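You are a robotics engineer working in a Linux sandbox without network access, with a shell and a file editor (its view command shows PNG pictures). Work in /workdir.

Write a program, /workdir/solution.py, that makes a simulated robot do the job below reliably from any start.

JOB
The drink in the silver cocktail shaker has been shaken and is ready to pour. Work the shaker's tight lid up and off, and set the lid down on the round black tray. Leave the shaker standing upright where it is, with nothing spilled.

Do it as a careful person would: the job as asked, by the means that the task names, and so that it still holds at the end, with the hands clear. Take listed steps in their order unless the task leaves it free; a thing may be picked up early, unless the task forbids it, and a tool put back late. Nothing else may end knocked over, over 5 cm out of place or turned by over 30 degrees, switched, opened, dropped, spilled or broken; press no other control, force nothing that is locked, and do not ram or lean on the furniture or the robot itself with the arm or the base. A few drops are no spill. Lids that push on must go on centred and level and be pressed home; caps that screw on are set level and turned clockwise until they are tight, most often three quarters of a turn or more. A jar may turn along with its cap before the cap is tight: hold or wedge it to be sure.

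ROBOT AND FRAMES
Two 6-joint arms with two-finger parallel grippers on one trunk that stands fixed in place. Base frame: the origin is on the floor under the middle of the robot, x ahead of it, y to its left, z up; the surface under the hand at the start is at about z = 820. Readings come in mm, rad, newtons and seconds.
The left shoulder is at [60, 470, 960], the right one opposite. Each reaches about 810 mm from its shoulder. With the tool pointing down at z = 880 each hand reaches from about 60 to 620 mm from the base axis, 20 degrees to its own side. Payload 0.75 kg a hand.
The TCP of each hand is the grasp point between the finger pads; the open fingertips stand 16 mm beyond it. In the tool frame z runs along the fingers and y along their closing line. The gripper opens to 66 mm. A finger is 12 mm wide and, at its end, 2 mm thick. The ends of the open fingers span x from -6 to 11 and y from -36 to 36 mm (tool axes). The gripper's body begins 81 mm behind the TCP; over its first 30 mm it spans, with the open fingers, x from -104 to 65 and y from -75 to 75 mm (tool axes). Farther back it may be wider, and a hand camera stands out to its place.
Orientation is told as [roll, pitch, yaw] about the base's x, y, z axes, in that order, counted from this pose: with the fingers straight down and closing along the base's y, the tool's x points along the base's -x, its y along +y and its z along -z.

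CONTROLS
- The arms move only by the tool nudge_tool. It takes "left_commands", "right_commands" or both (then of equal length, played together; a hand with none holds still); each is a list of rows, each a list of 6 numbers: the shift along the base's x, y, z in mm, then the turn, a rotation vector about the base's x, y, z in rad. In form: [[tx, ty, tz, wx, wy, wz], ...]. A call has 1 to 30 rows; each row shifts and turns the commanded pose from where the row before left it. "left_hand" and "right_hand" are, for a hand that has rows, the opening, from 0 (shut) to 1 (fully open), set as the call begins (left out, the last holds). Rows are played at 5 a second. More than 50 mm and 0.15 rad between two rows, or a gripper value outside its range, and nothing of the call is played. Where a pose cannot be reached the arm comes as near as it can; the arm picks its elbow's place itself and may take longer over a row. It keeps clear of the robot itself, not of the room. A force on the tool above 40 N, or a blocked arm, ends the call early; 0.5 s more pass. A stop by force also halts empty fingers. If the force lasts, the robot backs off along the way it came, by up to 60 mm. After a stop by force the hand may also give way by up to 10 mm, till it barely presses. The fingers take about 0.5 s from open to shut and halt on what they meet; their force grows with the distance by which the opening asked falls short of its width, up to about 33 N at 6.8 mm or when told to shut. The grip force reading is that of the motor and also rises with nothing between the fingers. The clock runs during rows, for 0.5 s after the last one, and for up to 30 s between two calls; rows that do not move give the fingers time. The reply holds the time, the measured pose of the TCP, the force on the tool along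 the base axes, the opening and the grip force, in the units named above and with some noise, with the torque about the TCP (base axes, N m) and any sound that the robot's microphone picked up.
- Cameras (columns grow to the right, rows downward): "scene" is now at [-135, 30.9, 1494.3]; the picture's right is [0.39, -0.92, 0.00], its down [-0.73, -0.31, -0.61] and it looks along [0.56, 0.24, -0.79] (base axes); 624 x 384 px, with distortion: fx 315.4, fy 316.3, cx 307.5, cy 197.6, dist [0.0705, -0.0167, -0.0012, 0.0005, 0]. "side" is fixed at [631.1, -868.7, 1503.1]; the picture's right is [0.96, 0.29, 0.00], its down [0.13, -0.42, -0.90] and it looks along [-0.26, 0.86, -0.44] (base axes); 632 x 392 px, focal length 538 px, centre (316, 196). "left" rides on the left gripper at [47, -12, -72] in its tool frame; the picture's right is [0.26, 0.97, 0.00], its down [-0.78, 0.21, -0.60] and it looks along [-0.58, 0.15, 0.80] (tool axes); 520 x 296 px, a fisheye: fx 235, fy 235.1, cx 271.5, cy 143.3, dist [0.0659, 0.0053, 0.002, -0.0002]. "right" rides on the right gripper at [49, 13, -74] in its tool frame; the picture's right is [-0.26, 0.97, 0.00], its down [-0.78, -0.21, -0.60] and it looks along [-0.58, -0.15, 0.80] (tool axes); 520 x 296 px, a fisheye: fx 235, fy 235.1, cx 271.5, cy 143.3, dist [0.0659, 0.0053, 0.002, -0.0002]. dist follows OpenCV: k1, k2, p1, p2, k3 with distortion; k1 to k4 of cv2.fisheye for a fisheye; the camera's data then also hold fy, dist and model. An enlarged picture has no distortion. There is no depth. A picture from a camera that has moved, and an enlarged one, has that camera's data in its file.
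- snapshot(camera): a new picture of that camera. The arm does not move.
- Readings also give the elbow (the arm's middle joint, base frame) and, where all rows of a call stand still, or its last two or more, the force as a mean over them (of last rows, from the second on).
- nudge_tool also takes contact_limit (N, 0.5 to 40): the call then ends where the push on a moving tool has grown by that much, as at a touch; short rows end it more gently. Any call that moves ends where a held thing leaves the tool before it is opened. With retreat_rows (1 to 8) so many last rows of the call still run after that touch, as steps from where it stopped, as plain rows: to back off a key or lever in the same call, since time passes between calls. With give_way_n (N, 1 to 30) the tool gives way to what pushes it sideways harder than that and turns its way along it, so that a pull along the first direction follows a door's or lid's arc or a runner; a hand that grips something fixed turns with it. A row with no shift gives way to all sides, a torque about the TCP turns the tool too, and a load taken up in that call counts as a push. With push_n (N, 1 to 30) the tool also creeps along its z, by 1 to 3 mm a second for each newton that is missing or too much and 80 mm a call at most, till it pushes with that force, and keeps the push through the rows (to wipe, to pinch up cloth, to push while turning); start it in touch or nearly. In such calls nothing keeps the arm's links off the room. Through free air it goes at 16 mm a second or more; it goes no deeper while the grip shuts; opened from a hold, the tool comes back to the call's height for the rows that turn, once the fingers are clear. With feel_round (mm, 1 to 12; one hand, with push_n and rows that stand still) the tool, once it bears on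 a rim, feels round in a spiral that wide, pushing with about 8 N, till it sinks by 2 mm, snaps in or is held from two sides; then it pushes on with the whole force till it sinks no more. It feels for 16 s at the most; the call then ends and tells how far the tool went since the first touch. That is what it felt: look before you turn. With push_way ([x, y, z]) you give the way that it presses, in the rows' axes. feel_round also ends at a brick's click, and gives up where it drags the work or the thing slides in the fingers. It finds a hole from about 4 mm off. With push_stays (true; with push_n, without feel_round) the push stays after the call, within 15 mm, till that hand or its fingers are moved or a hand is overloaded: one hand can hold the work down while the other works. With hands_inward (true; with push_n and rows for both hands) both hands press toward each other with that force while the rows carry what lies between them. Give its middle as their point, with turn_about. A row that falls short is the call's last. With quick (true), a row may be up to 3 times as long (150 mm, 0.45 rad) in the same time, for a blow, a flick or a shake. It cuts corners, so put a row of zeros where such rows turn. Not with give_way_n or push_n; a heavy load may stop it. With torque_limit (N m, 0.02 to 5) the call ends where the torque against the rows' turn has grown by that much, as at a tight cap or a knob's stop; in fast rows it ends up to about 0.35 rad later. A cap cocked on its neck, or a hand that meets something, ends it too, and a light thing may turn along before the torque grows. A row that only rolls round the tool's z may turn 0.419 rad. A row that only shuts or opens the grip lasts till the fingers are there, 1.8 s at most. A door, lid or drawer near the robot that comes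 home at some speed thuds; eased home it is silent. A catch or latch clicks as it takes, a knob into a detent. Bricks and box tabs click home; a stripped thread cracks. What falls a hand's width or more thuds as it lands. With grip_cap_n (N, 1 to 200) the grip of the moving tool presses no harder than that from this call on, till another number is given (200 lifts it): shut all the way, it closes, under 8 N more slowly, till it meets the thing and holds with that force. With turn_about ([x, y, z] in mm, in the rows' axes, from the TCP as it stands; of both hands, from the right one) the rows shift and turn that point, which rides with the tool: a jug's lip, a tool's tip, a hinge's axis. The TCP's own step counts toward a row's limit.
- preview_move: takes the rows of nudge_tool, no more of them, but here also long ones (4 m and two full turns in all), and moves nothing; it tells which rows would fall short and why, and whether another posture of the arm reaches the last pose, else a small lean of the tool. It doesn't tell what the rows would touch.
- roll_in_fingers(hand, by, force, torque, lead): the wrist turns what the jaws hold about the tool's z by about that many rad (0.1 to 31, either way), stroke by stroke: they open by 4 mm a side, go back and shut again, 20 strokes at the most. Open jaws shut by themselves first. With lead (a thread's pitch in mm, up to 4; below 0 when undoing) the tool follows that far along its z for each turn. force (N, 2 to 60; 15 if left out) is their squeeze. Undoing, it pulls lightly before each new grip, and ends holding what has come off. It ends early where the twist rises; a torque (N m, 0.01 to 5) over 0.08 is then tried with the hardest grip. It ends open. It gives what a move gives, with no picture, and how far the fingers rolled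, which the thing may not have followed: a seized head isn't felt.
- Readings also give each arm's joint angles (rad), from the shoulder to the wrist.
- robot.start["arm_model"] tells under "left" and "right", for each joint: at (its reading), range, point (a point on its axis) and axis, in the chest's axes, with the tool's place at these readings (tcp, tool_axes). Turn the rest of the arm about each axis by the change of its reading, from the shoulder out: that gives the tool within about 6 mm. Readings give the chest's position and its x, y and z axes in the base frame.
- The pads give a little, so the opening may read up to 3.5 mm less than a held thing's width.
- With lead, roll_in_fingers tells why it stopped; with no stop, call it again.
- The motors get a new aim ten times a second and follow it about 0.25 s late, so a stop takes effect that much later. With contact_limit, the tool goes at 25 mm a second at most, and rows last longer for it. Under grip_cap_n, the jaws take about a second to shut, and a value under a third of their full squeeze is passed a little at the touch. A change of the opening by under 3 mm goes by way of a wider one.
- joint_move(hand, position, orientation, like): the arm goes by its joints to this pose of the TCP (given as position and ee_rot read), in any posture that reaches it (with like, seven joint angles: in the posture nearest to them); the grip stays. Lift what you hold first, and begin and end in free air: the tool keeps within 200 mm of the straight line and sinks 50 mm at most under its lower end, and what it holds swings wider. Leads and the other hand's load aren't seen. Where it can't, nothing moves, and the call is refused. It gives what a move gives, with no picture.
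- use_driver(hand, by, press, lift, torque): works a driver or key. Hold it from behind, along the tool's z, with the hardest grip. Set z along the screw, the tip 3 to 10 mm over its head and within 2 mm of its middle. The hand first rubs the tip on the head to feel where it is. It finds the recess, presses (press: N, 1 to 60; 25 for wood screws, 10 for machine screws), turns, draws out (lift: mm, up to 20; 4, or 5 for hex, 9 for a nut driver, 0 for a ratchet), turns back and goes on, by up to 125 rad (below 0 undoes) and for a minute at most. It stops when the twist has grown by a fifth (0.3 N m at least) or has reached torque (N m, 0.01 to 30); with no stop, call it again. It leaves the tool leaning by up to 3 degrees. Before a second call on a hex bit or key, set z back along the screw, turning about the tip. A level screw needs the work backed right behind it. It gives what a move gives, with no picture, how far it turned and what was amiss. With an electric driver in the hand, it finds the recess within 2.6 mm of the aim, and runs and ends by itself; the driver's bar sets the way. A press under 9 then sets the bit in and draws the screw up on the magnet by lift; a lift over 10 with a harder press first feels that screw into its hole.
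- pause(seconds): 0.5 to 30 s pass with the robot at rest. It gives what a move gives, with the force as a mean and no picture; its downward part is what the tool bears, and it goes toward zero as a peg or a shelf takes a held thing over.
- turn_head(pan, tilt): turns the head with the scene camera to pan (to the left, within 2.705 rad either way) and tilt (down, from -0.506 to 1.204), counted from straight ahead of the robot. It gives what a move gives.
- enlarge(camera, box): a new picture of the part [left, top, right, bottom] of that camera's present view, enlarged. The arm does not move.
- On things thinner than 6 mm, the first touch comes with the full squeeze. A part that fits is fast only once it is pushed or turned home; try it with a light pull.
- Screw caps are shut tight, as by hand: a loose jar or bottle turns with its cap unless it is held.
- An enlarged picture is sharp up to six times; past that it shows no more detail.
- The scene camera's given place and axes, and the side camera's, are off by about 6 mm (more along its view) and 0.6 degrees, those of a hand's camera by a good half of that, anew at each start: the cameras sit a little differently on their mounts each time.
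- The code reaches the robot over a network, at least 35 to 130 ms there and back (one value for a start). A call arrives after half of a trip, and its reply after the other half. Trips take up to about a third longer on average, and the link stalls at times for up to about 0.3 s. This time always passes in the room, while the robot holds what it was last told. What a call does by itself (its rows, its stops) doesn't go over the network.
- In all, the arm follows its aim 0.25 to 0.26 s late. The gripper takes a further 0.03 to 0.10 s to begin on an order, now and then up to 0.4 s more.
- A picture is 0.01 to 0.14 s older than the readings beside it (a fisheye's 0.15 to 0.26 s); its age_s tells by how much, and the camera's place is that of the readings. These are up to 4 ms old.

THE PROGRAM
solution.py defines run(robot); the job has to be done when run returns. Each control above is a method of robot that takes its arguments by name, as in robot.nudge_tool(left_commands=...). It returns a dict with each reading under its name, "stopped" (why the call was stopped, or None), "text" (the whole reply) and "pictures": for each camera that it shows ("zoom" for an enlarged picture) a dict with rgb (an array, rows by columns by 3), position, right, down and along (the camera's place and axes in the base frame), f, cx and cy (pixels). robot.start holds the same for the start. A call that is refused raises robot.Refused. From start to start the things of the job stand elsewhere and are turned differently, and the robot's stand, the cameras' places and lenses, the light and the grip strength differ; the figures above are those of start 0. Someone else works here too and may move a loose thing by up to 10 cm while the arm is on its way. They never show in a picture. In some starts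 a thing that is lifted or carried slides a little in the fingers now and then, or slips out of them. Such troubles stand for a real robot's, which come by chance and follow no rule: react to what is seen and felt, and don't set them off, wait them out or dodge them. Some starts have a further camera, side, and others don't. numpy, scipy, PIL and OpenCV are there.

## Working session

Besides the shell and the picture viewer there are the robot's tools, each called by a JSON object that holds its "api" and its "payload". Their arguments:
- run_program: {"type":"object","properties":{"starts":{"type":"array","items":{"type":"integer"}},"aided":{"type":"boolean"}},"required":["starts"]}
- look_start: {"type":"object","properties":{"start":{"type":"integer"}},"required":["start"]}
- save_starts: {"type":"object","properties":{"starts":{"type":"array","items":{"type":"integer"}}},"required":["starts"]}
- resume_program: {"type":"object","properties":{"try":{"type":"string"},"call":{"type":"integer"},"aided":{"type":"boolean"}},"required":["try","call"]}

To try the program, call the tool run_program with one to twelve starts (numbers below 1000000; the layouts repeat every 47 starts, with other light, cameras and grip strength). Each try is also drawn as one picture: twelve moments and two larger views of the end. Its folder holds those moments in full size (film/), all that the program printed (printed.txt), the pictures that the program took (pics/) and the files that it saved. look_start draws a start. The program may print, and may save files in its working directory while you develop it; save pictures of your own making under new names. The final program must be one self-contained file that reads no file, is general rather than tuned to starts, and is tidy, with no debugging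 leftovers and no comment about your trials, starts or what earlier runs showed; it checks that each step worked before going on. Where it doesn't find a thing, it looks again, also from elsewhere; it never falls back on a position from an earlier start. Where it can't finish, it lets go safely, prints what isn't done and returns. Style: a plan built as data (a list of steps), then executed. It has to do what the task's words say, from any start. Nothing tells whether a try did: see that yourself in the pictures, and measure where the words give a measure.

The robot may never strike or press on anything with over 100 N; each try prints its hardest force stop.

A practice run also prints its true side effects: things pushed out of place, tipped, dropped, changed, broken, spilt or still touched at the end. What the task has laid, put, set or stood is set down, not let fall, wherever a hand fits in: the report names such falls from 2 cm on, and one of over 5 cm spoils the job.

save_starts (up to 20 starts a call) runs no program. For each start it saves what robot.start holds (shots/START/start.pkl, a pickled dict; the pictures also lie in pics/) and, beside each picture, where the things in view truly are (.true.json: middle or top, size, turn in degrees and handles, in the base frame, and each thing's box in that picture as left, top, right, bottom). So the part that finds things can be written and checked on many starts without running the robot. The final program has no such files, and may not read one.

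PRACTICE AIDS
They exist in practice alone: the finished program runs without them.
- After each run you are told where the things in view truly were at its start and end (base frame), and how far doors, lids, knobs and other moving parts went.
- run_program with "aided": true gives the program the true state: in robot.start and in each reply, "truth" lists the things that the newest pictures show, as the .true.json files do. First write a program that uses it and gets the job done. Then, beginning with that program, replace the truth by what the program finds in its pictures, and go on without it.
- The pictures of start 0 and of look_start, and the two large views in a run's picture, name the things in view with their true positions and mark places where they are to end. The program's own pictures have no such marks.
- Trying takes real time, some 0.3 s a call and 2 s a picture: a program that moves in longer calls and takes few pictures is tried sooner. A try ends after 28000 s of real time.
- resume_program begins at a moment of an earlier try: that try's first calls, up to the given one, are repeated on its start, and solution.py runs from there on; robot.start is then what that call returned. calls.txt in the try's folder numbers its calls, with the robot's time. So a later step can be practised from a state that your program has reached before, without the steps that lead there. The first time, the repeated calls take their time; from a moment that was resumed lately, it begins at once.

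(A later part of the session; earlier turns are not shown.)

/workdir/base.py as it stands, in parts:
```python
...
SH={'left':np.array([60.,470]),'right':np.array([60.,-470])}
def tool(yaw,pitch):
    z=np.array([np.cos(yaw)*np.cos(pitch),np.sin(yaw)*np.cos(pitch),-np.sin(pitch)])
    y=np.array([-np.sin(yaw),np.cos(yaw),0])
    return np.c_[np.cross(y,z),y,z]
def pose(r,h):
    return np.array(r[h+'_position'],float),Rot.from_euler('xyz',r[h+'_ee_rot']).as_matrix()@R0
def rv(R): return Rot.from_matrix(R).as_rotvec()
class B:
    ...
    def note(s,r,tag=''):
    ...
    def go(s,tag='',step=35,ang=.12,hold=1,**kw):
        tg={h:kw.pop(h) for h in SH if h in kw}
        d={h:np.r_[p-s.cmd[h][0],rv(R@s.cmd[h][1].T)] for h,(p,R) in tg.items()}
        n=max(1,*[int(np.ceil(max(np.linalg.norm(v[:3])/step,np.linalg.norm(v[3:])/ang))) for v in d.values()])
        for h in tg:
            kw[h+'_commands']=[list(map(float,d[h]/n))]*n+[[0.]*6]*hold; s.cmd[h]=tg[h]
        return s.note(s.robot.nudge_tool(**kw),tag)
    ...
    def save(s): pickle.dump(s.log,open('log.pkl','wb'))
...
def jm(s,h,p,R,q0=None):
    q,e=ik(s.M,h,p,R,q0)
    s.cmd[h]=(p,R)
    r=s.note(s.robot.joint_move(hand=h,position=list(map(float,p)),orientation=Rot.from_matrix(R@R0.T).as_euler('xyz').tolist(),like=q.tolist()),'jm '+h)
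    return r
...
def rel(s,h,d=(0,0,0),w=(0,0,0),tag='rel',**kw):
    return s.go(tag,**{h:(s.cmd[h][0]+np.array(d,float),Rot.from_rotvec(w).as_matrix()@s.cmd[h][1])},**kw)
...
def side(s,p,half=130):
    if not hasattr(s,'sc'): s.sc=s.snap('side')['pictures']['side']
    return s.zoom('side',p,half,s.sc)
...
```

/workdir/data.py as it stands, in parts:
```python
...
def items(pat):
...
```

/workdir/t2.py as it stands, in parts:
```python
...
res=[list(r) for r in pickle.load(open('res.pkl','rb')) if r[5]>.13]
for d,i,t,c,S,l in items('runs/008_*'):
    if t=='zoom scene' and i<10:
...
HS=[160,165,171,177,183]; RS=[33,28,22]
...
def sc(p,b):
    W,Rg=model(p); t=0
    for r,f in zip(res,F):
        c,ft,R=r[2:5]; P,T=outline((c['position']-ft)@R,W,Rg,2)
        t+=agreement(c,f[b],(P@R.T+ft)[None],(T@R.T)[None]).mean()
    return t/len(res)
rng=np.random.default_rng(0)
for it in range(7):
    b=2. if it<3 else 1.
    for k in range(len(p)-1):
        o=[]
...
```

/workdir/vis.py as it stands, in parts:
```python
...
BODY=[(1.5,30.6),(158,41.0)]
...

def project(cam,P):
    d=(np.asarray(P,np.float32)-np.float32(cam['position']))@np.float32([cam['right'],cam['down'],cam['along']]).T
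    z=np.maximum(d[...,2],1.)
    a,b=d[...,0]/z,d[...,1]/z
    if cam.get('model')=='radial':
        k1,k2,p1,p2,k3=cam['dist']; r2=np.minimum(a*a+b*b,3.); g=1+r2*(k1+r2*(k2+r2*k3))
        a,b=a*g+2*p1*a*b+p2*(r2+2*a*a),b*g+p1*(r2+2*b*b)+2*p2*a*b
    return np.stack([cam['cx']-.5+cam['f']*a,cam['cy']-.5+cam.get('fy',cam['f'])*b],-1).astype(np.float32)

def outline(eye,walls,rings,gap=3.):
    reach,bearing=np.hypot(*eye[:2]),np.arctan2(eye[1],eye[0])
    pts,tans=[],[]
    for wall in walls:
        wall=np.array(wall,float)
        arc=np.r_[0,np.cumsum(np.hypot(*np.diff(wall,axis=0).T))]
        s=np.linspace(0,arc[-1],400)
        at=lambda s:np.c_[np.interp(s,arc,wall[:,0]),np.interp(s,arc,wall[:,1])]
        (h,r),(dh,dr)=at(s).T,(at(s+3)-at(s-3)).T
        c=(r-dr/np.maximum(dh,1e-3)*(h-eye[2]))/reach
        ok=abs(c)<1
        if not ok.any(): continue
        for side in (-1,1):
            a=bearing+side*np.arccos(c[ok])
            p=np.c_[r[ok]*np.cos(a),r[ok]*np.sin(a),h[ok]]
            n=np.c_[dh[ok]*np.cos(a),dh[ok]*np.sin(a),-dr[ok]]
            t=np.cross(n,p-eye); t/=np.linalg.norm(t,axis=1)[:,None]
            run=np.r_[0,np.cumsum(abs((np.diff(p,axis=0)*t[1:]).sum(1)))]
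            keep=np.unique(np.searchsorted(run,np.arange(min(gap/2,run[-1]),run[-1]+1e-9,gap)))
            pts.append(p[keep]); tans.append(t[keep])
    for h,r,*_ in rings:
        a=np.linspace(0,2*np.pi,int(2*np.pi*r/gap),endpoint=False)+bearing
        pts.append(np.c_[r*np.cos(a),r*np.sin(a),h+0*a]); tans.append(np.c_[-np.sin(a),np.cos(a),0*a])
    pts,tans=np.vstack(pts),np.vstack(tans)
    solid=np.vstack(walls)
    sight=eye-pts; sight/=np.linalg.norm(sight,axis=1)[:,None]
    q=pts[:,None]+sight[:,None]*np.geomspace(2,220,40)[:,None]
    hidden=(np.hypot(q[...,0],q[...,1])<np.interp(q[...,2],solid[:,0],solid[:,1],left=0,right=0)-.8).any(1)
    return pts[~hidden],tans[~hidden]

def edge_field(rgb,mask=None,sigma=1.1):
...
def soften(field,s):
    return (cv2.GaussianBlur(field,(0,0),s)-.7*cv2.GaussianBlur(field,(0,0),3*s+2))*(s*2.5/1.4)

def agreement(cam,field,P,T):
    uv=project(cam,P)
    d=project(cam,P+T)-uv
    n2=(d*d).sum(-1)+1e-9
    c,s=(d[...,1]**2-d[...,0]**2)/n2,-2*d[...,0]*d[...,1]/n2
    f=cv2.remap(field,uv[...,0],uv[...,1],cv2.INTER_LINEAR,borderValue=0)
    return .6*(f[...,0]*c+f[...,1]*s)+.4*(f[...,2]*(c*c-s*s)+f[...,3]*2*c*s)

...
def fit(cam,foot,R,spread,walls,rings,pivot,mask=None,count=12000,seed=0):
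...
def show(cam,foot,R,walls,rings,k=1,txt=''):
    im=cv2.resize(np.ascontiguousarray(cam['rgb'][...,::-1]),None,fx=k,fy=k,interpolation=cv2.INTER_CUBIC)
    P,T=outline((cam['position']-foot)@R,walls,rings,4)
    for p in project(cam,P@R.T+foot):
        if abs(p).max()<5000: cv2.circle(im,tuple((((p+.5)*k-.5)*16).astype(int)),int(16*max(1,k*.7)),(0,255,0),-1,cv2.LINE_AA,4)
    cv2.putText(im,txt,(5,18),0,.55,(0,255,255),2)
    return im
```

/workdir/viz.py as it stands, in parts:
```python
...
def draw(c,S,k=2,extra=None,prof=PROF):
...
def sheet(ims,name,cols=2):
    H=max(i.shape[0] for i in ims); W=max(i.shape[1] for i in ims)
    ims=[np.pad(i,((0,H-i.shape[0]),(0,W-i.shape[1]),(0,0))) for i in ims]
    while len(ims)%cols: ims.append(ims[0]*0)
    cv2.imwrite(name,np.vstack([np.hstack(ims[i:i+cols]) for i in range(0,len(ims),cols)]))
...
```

View /workdir/pics/s.png

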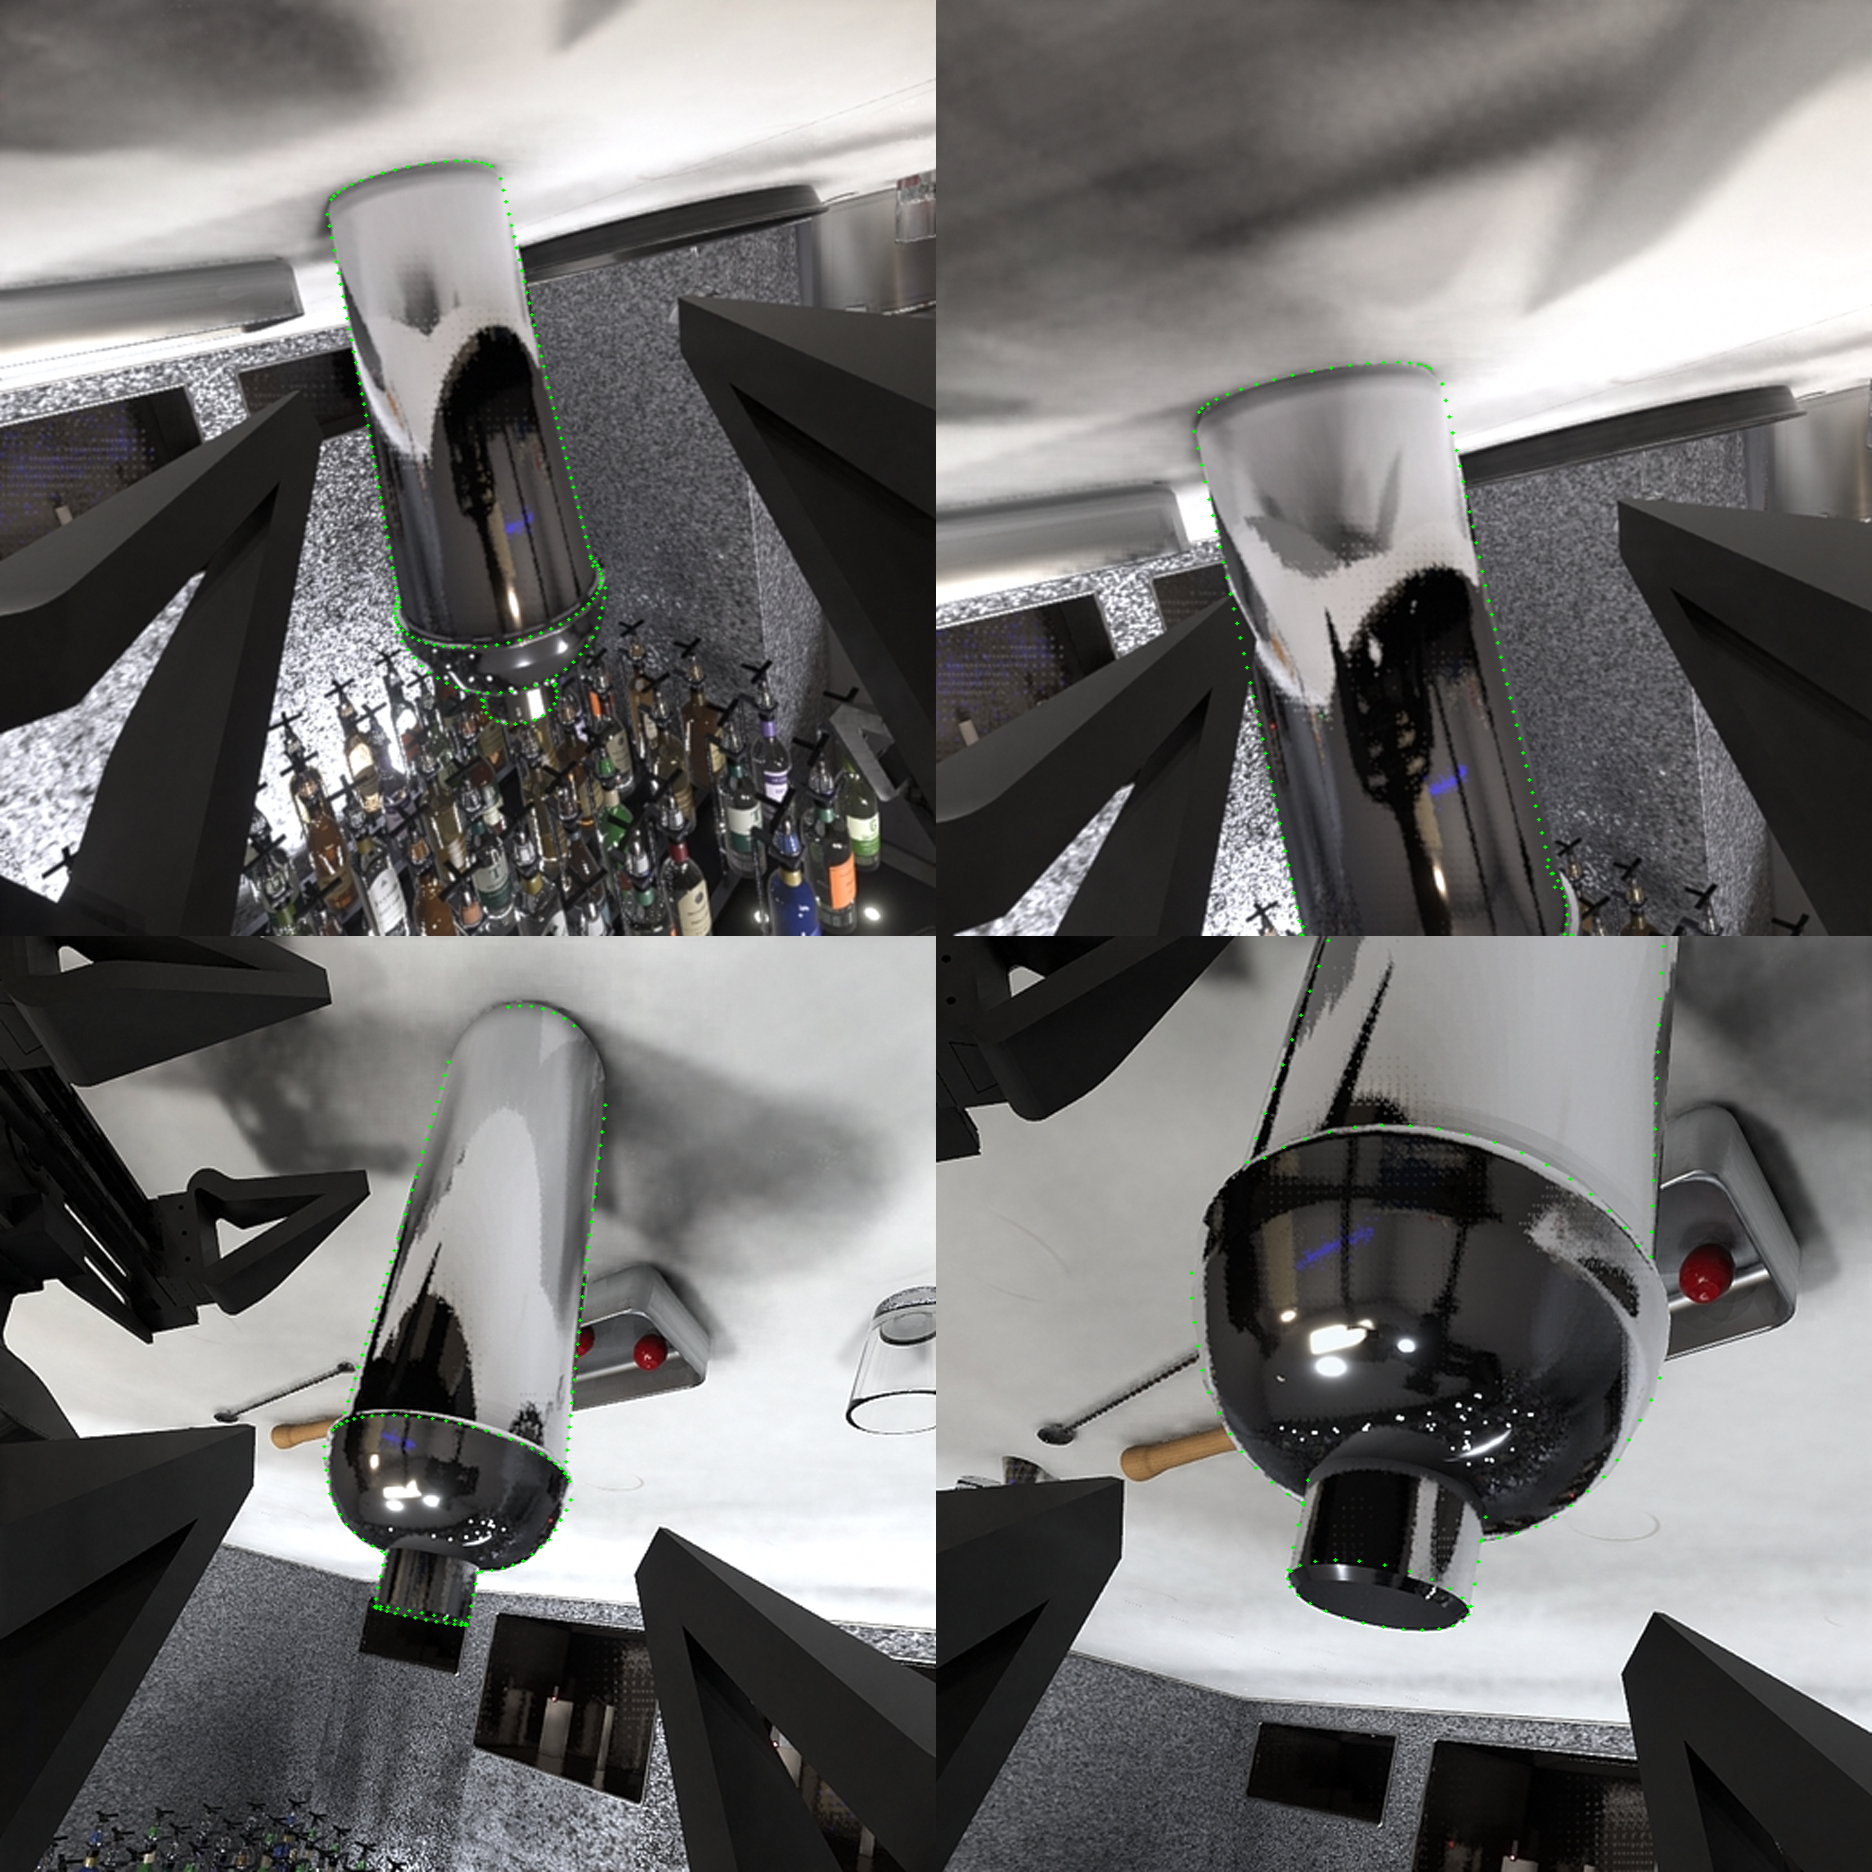

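```bash
cd /workdir; python3 - <<'E'
s=open('t2.py').read()
a=s.index('HS=['); b=s.index('def sc(')
s=s[:a]+'''HS=[161,166,171,177,183]; RS=[33,28,22]
p=np.array([31.2,35.6,41, 43.2,42.7,41.5,39.3,35, 185.1,188.4,191, 16.5, 1,30.3,158,44.8,15.3,16.5,211.5,0])
def model(p):
    return [[(4,p[0]),(80,p[1]),(p[14]-2,p[2])],list(zip(HS,p[3:8]))+list(zip(p[8:11],RS))+[(p[10]+.6,16.5)],[(p[10]+.6,p[11]),(211,p[17])]],[(p[12],p[13]),(p[14],p[15]),(213,p[16])]
res=[r for r in res if r[1]!='zoom scene' or True]
for r in res:
    r[3],r[4],_=fit(r[2],r[3],r[4],[4,4,4,.02,.02],*model(p),80 if r[1]=='zr' else 175,count=2000)
'''+s[b:]
s=s.replace('for it in range(7)','for it in range(1,8)').replace('range(len(p)-1)','range(len(p)-2)')
s+='''
pickle.dump(res,open('res2.pkl','wb'))
for r in res:
    h=30 if r[1]=='zr' else 205
    print(r[0][-7:],r[1],r[3]+r[4][:,2]*h-[0,0,h],np.degrees(r[4][:2,2]))
'''
open('t2.py','w').write(s)
E
sed -i 's/left=0,right=0)-.8)/left=0,right=0)-1.5)/' vis.py; time python3 t2.py | tail -48
```

```text
runs/008_start9 [6.6 0.8 0.4] 0.2361295074224472
1 0.2064 [ 30.7  35.1  41.   44.4  43.9  41.5  38.8  34.5 185.1 187.9 191.5  16.5   1.   30.3 157.5  44.3  15.3  16.5 211.5   0. ]
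2 0.212 [ 31.2  35.1  41.   45.6  43.4  41.5  38.8  34.5 185.1 187.4 191.5  16.5   1.   29.8 157.5  44.3  15.3  16.5 211.5   0. ]
3 0.2298 [ 31.4  35.4  41.   46.2  43.7  41.7  38.2  34.5 185.1 187.7 190.9  17.1   0.8  29.6 157.5  44.3  15.1  16.5 211.5   0. ]
4 0.2336 [ 31.2  35.6  40.8  46.4  43.9  41.7  38.5  34.5 185.1 188.3 190.3  17.1   0.8  29.6 157.5  44.3  15.1  16.7 211.5   0. ]
5 0.2343 [ 31.2  35.6  40.8  46.4  43.9  41.7  38.5  34.5 184.9 188.5 190.3  16.9   0.8  29.6 157.5  44.3  15.1  17.  211.5   0. ]
6 0.2344 [ 31.2  35.6  40.8  46.4  43.9  41.7  38.5  34.5 184.9 188.5 190.3  16.9   0.8  29.6 157.5  44.3  15.1  17.  211.5   0. ]
7 0.2343 [ 31.2  35.6  40.8  46.4  43.9  41.7  38.5  34.5 184.9 188.5 190.3  16.9   0.8  29.6 157.5  44.3  15.1  17.  211.5   0. ]
[[[4.0, 31.2], [80.0, 35.6], [155.5, 40.8]], [[161.0, 46.4], [166.0, 43.9], [171.0, 41.7], [177.0, 38.5], [183.0, 34.5], [184.9, 33.0], [188.5, 28.0], [190.3, 22.0], [190.9, 16.5]], [[190.9, 16.9], [211.0, 17.0]]] [[0.8, 29.6], [157.5, 44.3], [213.0, 15.1]]
_start0 zr [365.3   0.  826. ] [-0.2 -5.1]
_start0 zr [364.8   0.9 825.1] [ 1.9 -2.6]
_start0 zl [366.6  -5.9 822.7] [1.8 0.5]
_start0 zl [364.6  -6.3 822.6] [1.9 0.8]
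_start1 zr [447.   69.9 804.4] [1.2 1.5]
_start1 zr [447.7  70.4 806.6] [2.4 2.8]
_start1 zl [436.7  69.8 817.2] [-2.9 -2.9]
_start1 zl [440.2  73.5 816.9] [-2.5 -3.3]
start12 zr [589.6  57.8 814.8] [-1.1  2.4]
start12 zr [588.5  55.1 815.7] [-0.6  2.9]
start12 zl [576.4  35.3 819.3] [-2.3 -3.4]
start12 zl [581.2  40.  820.3] [-2.1 -3.8]
start18 zr [352.9 -62.6 806.1] [-1.5  1.5]
start18 zr [348.7 -62.5 808. ] [0.1 2.7]
start18 zl [322.4 -58.  821.4] [-2.2 -0.6]
start18 zl [326.4 -52.5 820.8] [-2.4  3.1]
_start3 zr [504.9 -89.1 831. ] [-0.6 -2.9]
_start3 zr [498.2 -88.9 827.6] [ 2.5 -2. ]
_start3 zl [489.2 -67.3 815.9] [ 0.7 -1.1]
_start3 zl [487.2 -68.3 817.4] [ 0.6 -1.3]
_start6 zr [399.1 114.5 837. ] [-3.6 -2.1]
_start6 zr [402.6 117.1 830.8] [0.  1.4]
_start6 zl [428.3 102.9 812.2] [-0.1 -2.4]
_start6 zl [429.7 105.4 813.8] [-0.1 -2.1]
_start8 zr [415.1 200.4 826.5] [-2.8 -1.2]
_start8 zr [416.5 198.3 823.8] [-0.6  1.3]
_start8 zl [433.7 182.8 804.6] [ 0.2 -2. ]
_start8 zl [433.5 184.2 806.6] [ 1.3 -2.5]
_start9 zr [ 486.9 -108.2  822.8] [-3.4  3.9]
_start9 zr [ 490.9 -110.4  821.7] [-2.6  4.4]
_start9 zl [ 527.1 -102.5  788.5] [ 4.4 -2.2]
_start0 zoom scene [351.1  -6.  821.8] [0.  0.1]
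_start1 zoom scene [447.3  74.  811.8] [ 0.9 -0.4]
start12 zoom scene [588.5  41.4 826.9] [0.5 0.4]
start18 zoom scene [326.  -45.2 810.1] [ 0.5 -0.2]
_start3 zoom scene [488.8 -75.4 818.5] [1.  0.3]
_start6 zoom scene [420.3 109.7 820.4] [ 0.8 -0.6]
_start8 zoom scene [430.  186.2 820. ] [ 1.1 -0.1]
_start9 zoom scene [ 522.6 -127.5  815.3] [ 0.3 -0.5]
real	3m59.771s
user	3m59.653s
sys	0m6.046s
```

```bash
cd /workdir; python3 - <<'E'
s=open('vis.py').read()
a=s.index('BODY='); b=s.index('def project')
s=s[:a]+'''BODY=[(4,31.2),(80,35.6),(155.5,40.8)]
DOME=[(160.5,43.1),(166,42.7),(171,41.3),(177,38.6),(183,34.5),(188.4,28),(190.6,22),(191.5,16.5)]
KNOB=[(191.5,16.8),(211,16.8)]
RINGS=[(0.8,29.8),(157.8,44.6),(213,15.2)]

'''+s[b:]
open('vis.py','w').write(s)
E
cat > t3.py <<'E'
from vis import *; from data import *; from viz import sheet; from base import pose
np.set_printoptions(precision=1,suppress=True,linewidth=170)
A=[]
for d,i,t,c,S,l in items('runs/008_*'):
    if t not in('zr','zl'): continue
    h='right' if t=='zr' else 'left'; p,R=pose(l,h)
    ct=dict(c,position=(c['position']-p)@R,**{k:c[k]@R for k in('right','down','along')})
    A.append((d,t,ct,l[h+'_width']))
ct=[a for a in A if a[0].endswith('start3')][0][2]
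def bp(u,v,y):
    r=ct['along']+ct['right']*(u/1.8-ct['cx'])/ct['f']+ct['down']*(v/1.8-ct['cy'])/ct['f']
    return ct['position']+r*(y-ct['position'][1])/r[1]
print(ct['position'])
for u,v,y in [(679,298,33),(681,352,33),(936,445,33),(936,790,33),(297,391,-33),(321,428,-33),(235,900,-33),(75,680,-33),(0,545,-45),(936,318,45),(936,318,50)]: print(bp(u,v,y))
def model(p,w):
    P,T=[],[]
    for s in(-1,1):
        y=w/2
        for a,b,n in [((p[0],s*(y+p[6]),16),(p[1],s*(y+p[6]),16),10),((p[1],s*y,16),(p[2],s*y,-25),20),((p[0],s*(y+p[5]),16),(p[3],s*(y+p[4]),-10),20),((p[0],s*y,16),(p[7],s*y,-10),8)]:
            a,b=np.array(a),np.array(b); P.append(a+(b-a)*np.linspace(.05,.95,n)[:,None]); T.append(np.tile((b-a)/np.linalg.norm(b-a),(n,1)))
    return np.vstack(P),np.vstack(T)
p=np.array([10.,-2,-13,16,12,2,0,16]); F=[{b:soften(edge_field(a[2]['rgb']),b) for b in(4.,2.,1.)} for a in A]; X=np.zeros((len(A),3)); rng=np.random.default_rng(0)
for it,b in enumerate([4,4,4,4,2,2,2,2,1,1,1]):
    for j,a in enumerate(A):
        P,T=model(p,a[3])
        for s in (3,1,.3) if b>1 else (1,.3,.1):
            x=X[j]+rng.normal(size=(600,3))*s; x[0]=X[j]; x=x.clip(-8,8)
            X[j]=x[np.argmax(agreement(a[2],F[j][b],P+x[:,None],T[None]).mean(1))]
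    m=X.mean(0); X[:,0]-=m[0]; p[[0,1,2,3,7]]+=m[0]
    for k in [0,1,2,3,4,5,7]:
        ds=np.linspace(-1,1,9)*b*.8; o=[]
        for dd in ds:
            q=p.copy(); q[k]+=dd; o.append(np.mean([agreement(a[2],F[j][b],model(q,a[3])[0][None]+X[j],model(q,a[3])[1][None]).mean() for j,a in enumerate(A)]))
        p[k]+=ds[np.argmax(o)]
    print(it,max(o).round(3),p,m)
ims=[]
for j,a in enumerate(A):
    if j%2: print(a[0][-7:],a[1],a[2]['position'],X[j-1],X[j])
    im=a[2]['rgb'][...,::-1].copy()
    for u in project(a[2],model(p,a[3])[0]+X[j]): cv2.circle(im,tuple(np.round(u).astype(int)),1,(0,255,0),-1)
    ims.append(im)
sheet(ims[:3]+ims[17:20],'pics/s.png',3)
E
python3 t3.py
```

```text
[ 49.5  13.7 -73. ]
[13.6 33.   0.9]
[ 5.1 33.   1.3]
[ 25.7  33.  -48.5]
[  2.1  33.  -56.3]
[  4.  -33.   20.3]
[ -6.1 -33.   22.1]
[-20.8 -33.  -51.8]
[ 13.  -33.  -44.5]
[ 20.1 -45.  -31.6]
[ 21.5  45.  -29.8]
[ 17.   50.  -22.9]
0 0.376 [  9.4  -1.  -11.2  15.4  11.2   1.2   0.   16.2] [-0.6  0.2 -3.7]
1 0.446 [  8.7  -0.9 -10.3  14.7  11.2   0.4   0.   15.5] [-0.7  0.2 -1.6]
2 0.461 [ 8.5 -1.1 -9.7 14.5 11.2  0.4  0.  15.3] [-0.3  0.3 -0.9]
3 0.464 [ 8.3 -1.3 -9.1 14.3 11.2  0.4  0.  15.1] [-0.1  0.3 -0.6]
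4 0.396 [ 8.2 -1.4 -9.2 14.2 11.2  1.2  0.  14.6] [-0.1  0.3 -0.1]
5 0.398 [ 8.2 -1.8 -8.8 14.2 11.2  1.2  0.  14.6] [ 0.   0.3 -0.3]
6 0.399 [ 8.2 -1.8 -8.8 14.2 11.2  1.2  0.  14.6] [ 0.   0.3 -0.3]
7 0.399 [ 8.2 -1.8 -8.8 14.2 11.2  1.2  0.  14.6] [ 0.   0.3 -0.3]
8 0.32 [ 8.3 -1.7 -9.3 14.3 11.2  1.4  0.  14.7] [ 0.1  0.2 -0.6]
9 0.328 [ 8.4 -1.6 -9.4 14.4 11.2  1.6  0.  14.8] [ 0.1  0.2 -0.9]
10 0.335 [ 8.4 -1.4 -9.6 14.4 11.2  1.8  0.  14.8] [ 0.   0.3 -1. ]
_start0 zr [ 48.9  12.2 -74.5] [-1.   3.8  3.4] [-0.9  4.   3.5]
_start0 zl [ 46.9 -12.3 -71.9] [-6.9 -0.7  6.1] [-7.6 -0.5  8. ]
_start1 zr [ 49.4  13.1 -74.8] [ 1.6  0.4 -1.9] [ 1.4  0.3 -1.7]
_start1 zl [ 48.2 -12.1 -74.2] [-1.1  1.  -3.5] [-0.9  1.4 -3.6]
start12 zr [ 49.   13.5 -73.8] [-0.6 -0.9  4.4] [ 0.  -0.9  4. ]
start12 zl [ 47.9 -13.2 -73.8] [-0.9 -3.4 -8. ] [-1.4 -3.3 -7.6]
start18 zr [ 48.6  13.  -72.9] [1.9 2.7 2. ] [1.9 2.8 1.1]
start18 zl [ 48.1 -12.9 -73.7] [-1.  -3.1  1.3] [-1.6 -2.9  1.1]
_start3 zr [ 48.5  13.7 -74. ] [-0.9  4.1 -2.8] [-1.9  4.  -3.5]
_start3 zl [ 47.9 -12.9 -73.9] [ 0.7 -3.6 -7. ] [ 0.3 -3.7 -7. ]
_start6 zr [ 48.6  13.6 -73.3] [ 3.9  1.2 -7. ] [ 3.4  1.2 -6.1]
_start6 zl [ 48.  -12.8 -74. ] [-2.3  2.3  3.8] [-2.5  2.3  3.2]
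_start8 zr [ 48.9  13.2 -73.9] [-1.7  0.3 -0.3] [-1.6  0.4 -0.2]
_start8 zl [ 49.2 -13.3 -73.9] [ 1.4 -2.1  4.1] [ 1.  -2.1  4.1]
_start9 zr [ 48.8  14.1 -74.1] [ 4.7  2.3 -6.3] [ 4.3  2.5 -6.4]
_start9 zl [ 48.1 -12.7 -73.7] [ 4.1 -0.4 -5.2] [ 4.  -0.5 -5.5]
```

View /workdir/pics/s.png

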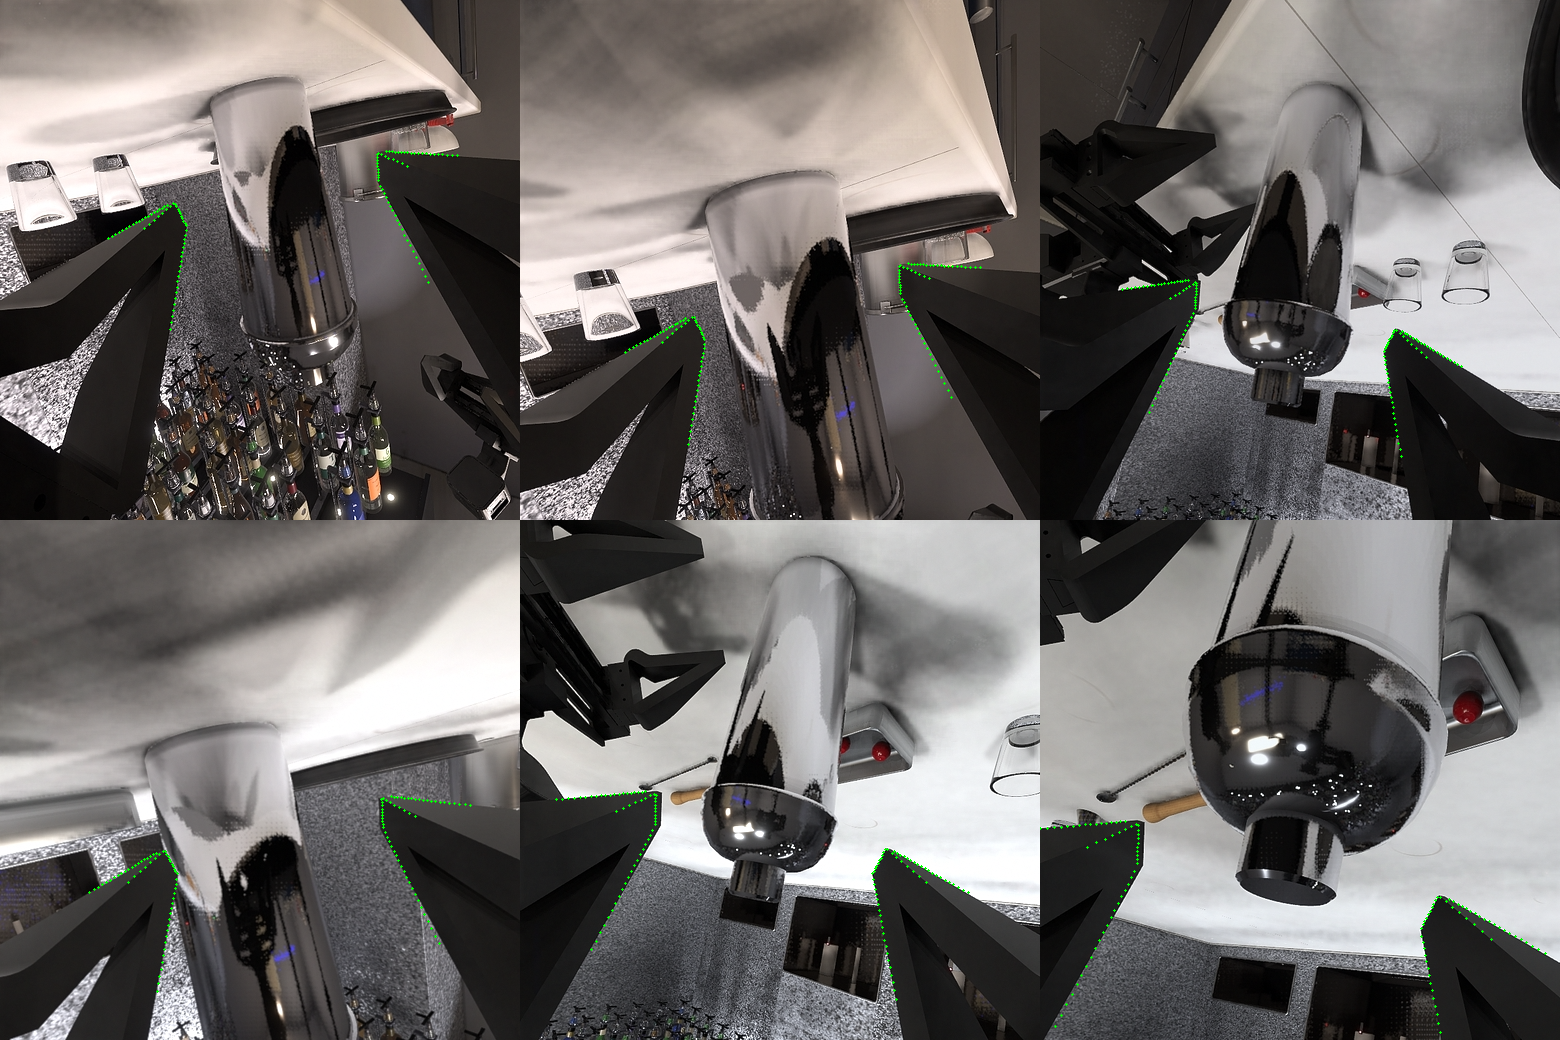

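```bash
cd /workdir; cat >> vis.py <<'E'

FINGER_EDGES=[((7.4,0,16),(-2.4,0,16),10),((-2.4,0,16),(-10.6,0,-25),20),((7.4,1.8,16),(13.4,11.2,-10),20),((7.4,0,16),(13.8,0,-10),8)]
def finger_edges(width):
    P,T=[],[]
    for s in (-1,1):
        for a,b,n in FINGER_EDGES:
            a,b=(np.array([a,b],float)+[0,width/2,0])*[1,s,1]
            P.append(a+(b-a)*np.linspace(.05,.95,n)[:,None]); T.append(np.tile((b-a)/np.linalg.norm(b-a),(n,1)))
    return np.vstack(P),np.vstack(T)
def mount_error(cam,p,R,width):
    rng=np.random.default_rng(0); field=edge_field(cam['rgb']); P,T=finger_edges(width); P,T=P@R.T+p,T@R.T
    x=rng.uniform(-12,12,(6000,3))
    for blur,keep,step in [(5,60,2.),(3,20,1.2),(2,5,.6),(1,1,.3),(1,1,.1),(1,1,0)]:
        score=agreement(cam,soften(field,blur),P+(x@R.T)[:,None],T[None]).mean(1)
        x=x[np.argsort(-score)[:keep]]
        x=np.vstack([x,x[rng.integers(keep,size=1500)]+rng.normal(size=(1500,3))*step])
    return x[0],float(score.max())
def finger_mask(cam,p,R,width):
    mask=np.ones(cam['rgb'].shape[:2],np.uint8)
    for s in (-1,1):
        c=(np.array([(8.2,-.8,16.5),(-3.2,-.8,16.5),(8.2,2.6,16.5),(-15,-.8,-40),(21,-.8,-35),(21,21,-35),(-15,21,-35)])+[0,width/2,0])*[1,s,1]
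        cv2.fillConvexPoly(mask,cv2.convexHull(project(cam,c@R.T+p).clip(-5000,5000).astype(np.int32)),0)
    return mask
E
cat > ctl.py <<'E'
W=[BODY,DOME,KNOB]
def lg(*a): open('log.txt','a').write(' '.join(map(str,a))+'\n')
def see(b,h,foot,Rs,spread,box):
    c=b.note(b.robot.enlarge(camera=h,box=box),'z'+h[0])['pictures']['zoom']
    p,R=pose(b.r,h); w=b.r[h+'_width']
    if h not in b.mount: b.mount[h],s=mount_error(c,p,R,w); lg('mount',h,b.mount[h],s)
    c=dict(c,position=c['position']-R@b.mount[h])
    f,Rs,s=fit(c,foot,Rs,spread,W,RINGS,80 if h=='right' else 175,finger_mask(c,p,R,w))
    b.n=getattr(b,'n',0)+1; cv2.imwrite(f'fit{b.n:02d}.png',show(c,f,Rs,W,RINGS,1,f'{h} {s:.2f}'))
    g=f+Rs[:,2]*(30 if h=='right' else 203)
    lg('>> see',h,round(s,3),'pt',g,'tilt',np.degrees(Rs[:2,2]),'in tool',(g-p)@R,'tcp h',round((p-f)@Rs[:,2],1),'axis in tool',np.degrees(np.arcsin(Rs[:,2]@R)))
    return f,Rs
def reach(b,h,p,R,n=6,tol=(1.5,.7,1.5),step=25,**kw):
    for i in range(n):
        P,Rm=pose(b.r,h); w=rv(R@Rm.T)
        if (abs((p-P)@R)<tol).all() and np.linalg.norm(w)<.025: break
        if i and np.linalg.norm(w)<.02: w=w*0
        b.go('reach',step=step,**{h:(b.cmd[h][0]+p-P,Rot.from_rotvec(w).as_matrix()@b.cmd[h][1])},**kw)
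    lg('>> reach',h,i,(pose(b.r,h)[0]-p)@R)
def grasp_pose(h,f,Rs,pitch,height,back):
    g=f+Rs[:,2]*height
    yaw=np.arctan2(*(g[:2]-SH[h])[::-1]); T=tool(yaw,pitch)
    return g-back*(Rs@np.array([np.cos(yaw),np.sin(yaw),0])),Rs@T
E
cat > e1.py <<'E'
def run(robot):
    b=B(robot); b.M=robot.start['arm_model']; b.mount={}; S=np.array(b.T['cocktail shaker']['centre'][:2])
    f=np.r_[S,820.]; I=np.eye(3); pr=np.radians(23); pl=np.radians(40)
    b.go('lift',left=(b.cmd['left'][0]+[0,0,30],b.cmd['left'][1]),right=(b.cmd['right'][0]+[0,0,30],b.cmd['right'][1]))
    b.jm('left',*grasp_pose('left',f,I,pl,310,170))
    b.jm('right',*grasp_pose('right',f,I,pr,180,170))
    b.jm('right',*grasp_pose('right',f,I,pr,80,130))
    fr,Rr=see(b,'right',f,I,[16,16,14,.06,.06],[120,0,420,260])
    reach(b,'right',*grasp_pose('right',fr,Rr,pr,50,80),n=3)
    fr,Rr=see(b,'right',fr,Rr,[4,4,4,.03,.03],[120,0,420,260])
    reach(b,'right',*grasp_pose('right',fr,Rr,pr,36,45))
    fr,Rr=see(b,'right',fr,Rr,[3,3,3,.03,.03],[120,0,420,260])
    b.side(np.r_[S,900],150)
    for back in (32,22,14,8):
        reach(b,'right',*grasp_pose('right',fr,Rr,pr,34,back),step=5,n=3)
    see(b,'right',fr,Rr,[3,3,3,.03,.03],[120,0,420,260])
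    b.side(np.r_[S,900],150)
    b.rel('right',right_hand=0,hold=5)
    see(b,'right',fr,Rr,[3,3,3,.03,.03],[120,0,420,260])
    b.side(np.r_[S,900],150)
    reach(b,'left',*grasp_pose('left',f,I,pl,205,110),n=2)
    fl,Rl=see(b,'left',f,I,[16,16,16,.06,.06],[120,0,420,170])
    reach(b,'left',*grasp_pose('left',fl,Rl,pl,215,45),n=4)
    fl,Rl=see(b,'left',fl,Rl,[4,4,4,.03,.03],[120,0,420,170])
    reach(b,'left',*grasp_pose('left',fl,Rl,pl,212,20),n=3,step=8)
    reach(b,'left',*grasp_pose('left',fl,Rl,pl,210,3),n=5,step=5)
    fl,Rl=see(b,'left',fl,Rl,[4,4,4,.03,.03],[120,0,420,170])
    b.side(np.r_[S,1010],80)
    b.rel('left',left_hand=0,hold=5)
    b.side(np.r_[S,1010],80)
    b.save()
E
cat > mk.sh <<'E'
cat base.py vis.py ctl.py ${1:-e1.py} > solution.py
E
sh mk.sh
cat > fits.py <<'E'
import sys,glob,cv2,pickle
from viz import sheet,draw
d=sys.argv[1]; ims=[cv2.imread(f) for f in sorted(glob.glob(d+'/fit*.png'))]
if ims: sheet(ims,'pics/f.png',4)
L=pickle.load(open(d+'/log.pkl','rb'))
ims=[draw(c,None,1.)[:,60:-60] for t,r in L for c in r['pictures'].values() if t in('zoom side','zoom scene')]
if ims: sheet(ims,'pics/s.png',3)
E
```

```text
(no output)
```

{"api": "run_program", "payload": {"starts": [4], "aided": true}}

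```text
start 4: the program ran to its end; ended at 47 s after 38 calls; force stops 0; side effects: shaker is still touched; shaker/cap is still touched; picture: runs/009_start4/film.png
truly, at the start (base frame, mm): cocktail shaker middle [383.0, 34.0, 903.0], turned -86.0 degrees; round tray middle [479.0, 368.0, 832.0], turned 168.0 degrees; shaker lid middle [383.0, 34.0, 1005.0], turned -86.0 degrees; shot glass middle [635.0, 113.0, 850.0], turned -90.0 degrees; shot glass middle [635.0, 33.0, 850.0], turned -90.0 degrees
truly, at the end (base frame, mm): cocktail shaker middle [391.0, 37.0, 903.0], turned -94.0 degrees; round tray middle [479.0, 368.0, 832.0], turned 168.0 degrees; shaker lid middle [392.0, 37.0, 1005.0], turned -94.0 degrees; shot glass middle [635.0, 33.0, 850.0], turned -90.0 degrees; shot glass middle [635.0, 113.0, 850.0], turned -90.0 degrees; cocktail cherry middle [629.0, -84.0, 833.0], turned -40.0 degrees; cocktail cherry middle [661.0, -50.0, 833.0], turned -90.0 degrees; garnish dish middle [645.0, -120.0, 835.0], turned -88.0 degrees; cocktail cherry middle [629.0, -152.0, 833.0], turned 60.0 degrees; cocktail cherry middle [661.0, -118.0, 833.0], turned 10.0 degrees; cocktail cherry middle [661.0, -186.0, 833.0], turned 110.0 degrees; right glass cupboard door middle [381.0, -44.0, 439.0], turned to 0.0 degrees (shut 0.0, open 108.0)
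truly, parts that move: right glass cupboard door turns from 0 (shut) to 108 (open) degrees: 0 at the start, 0 to 0 on the way, 0 at the end
```

```bash
cd /workdir; d=$(ls -d runs/* | tail -1); echo $d; grep -E '^>>|^mount|#' $d/log.txt; grep -A4 'rel t' $d/log.txt;  python3 fits.py $d; tail -4 $d/calls.txt
```

```text
runs/009_start4
mount right [ 2.1 -0.8 -3.2] 0.36537835001945496
>> see right 0.226 pt [402.5  19.3 839.1] tilt [ 2.  -0.2] in tool [ -4.7 -25.4 143.5] tcp h 81.8 axis in tool [-66.6  -1.7 -23.3]
>> reach right 1 [ 1.  -0.1  0. ]
>> see right 0.198 pt [403.7  23.2 844.8] tilt [ 1.7 -0.6] in tool [-20.5   1.6  82.7] tcp h 44.1 axis in tool [-66.5  -0.4 -23.4]
>> reach right 1 [-0.5  0.2  0.7]
>> see right 0.142 pt [406.6  26.6 844.9] tilt [ 2.4 -0.1] in tool [-13.4  -0.5  47.1] tcp h 35.4 axis in tool [-67.9   0.1 -22.1]
>> reach right 1 [ 0.2  0.6 -0.8]
>> reach right 2 [0.1 0.8 1.1]
>> reach right 2 [-0.5 -1.1 -0.1]
>> reach right 1 [0.4 0.4 0.3]
>> see right 0.074 pt [408.7  25.6 846.7] tilt [3.4 0.1] in tool [-1.7 -2.6  8.3] tcp h 31.5 axis in tool [-67.8  -0.7 -22.1]
>> see right 0.065 pt [409.4  26.6 846.1] tilt [3.3 0.9] in tool [-1.8 -2.7  8.9] tcp h 31.6 axis in tool [-68.2  -0.3 -21.8]
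>> reach left 1 [2.9 0.1 0.4]
mount left [ 4.4  0.8 -3.4] 0.30100351572036743
>> see left 0.218 pt [ 402.2   46.  1016.5] tilt [3.4 1.1] in tool [-68.4  22.7  90.5] tcp h 205.3 axis in tool [-50.9   3.4 -38.9]
>> reach left 2 [-0.  -0.   1.5]
>> see left 0.169 pt [ 398.7   40.7 1020. ] tilt [4.3 1.1] in tool [-23.6  -6.1  39.9] tcp h 210.6 axis in tool [-50.    0.5 -40. ]
>> reach left 2 [-0.2 -0.2  0.7]
>> reach left 2 [-0.3 -0.1  0.3]
>> see left 0.115 pt [ 397.3   40.3 1020.7] tilt [4.4 1.5] in tool [ 3.6 -1.2  5.8] tcp h 209.5 axis in tool [-49.6   0.2 -40.4]
[22] rel t=28.6 stop=None
    l p[ 282.9  169.3 1120.5] dp[ 1.1 -1.3 -9.5] dR[1.2 1.  0.1] F[ 3.  -3.1  1.2] M[0.07, 0.05, -0.01] w65.9 g0.0
    r p[402.2  20.9 848.2] dp[-3.  -2.  -7.4] dR[-0.8  0.6  0.2] F[-5.8 -9.2  3.4] M[0.41, -0.34, 0.12] w63.7 g29.5
    cocktail shaker [389.0, 36.0, 903.0] yaw -94.0 tilt 0
    shaker lid [389.0, 36.0, 1005.0] yaw -94.0 tilt 0
--
[37] rel t=46.6 stop=None
    l p[ 397.6   42.2 1027.3] dp[-2.9  0.6 -9. ] dR[ 0.8  0.7 -0.2] F[-10.1   8.7  -0.1] M[-0.12, -0.24, 0.13] w31.9 g29.0
    r p[403.3  21.7 848.6] dp[-1.9 -1.2 -7. ] dR[-0.6  0.7 -0.2] F[-1.2 -1.6  2.9] M[0.13, -0.07, 0.06] w63.7 g29.1
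    cocktail shaker [391.0, 37.0, 903.0] yaw -94.0 tilt 1
    shaker lid [392.0, 37.0, 1005.0] yaw -94.0 tilt 1
35 43.5 s enlarge
36 44.7 s enlarge
37 46.6 s nudge_tool
38 46.7 s enlarge
```

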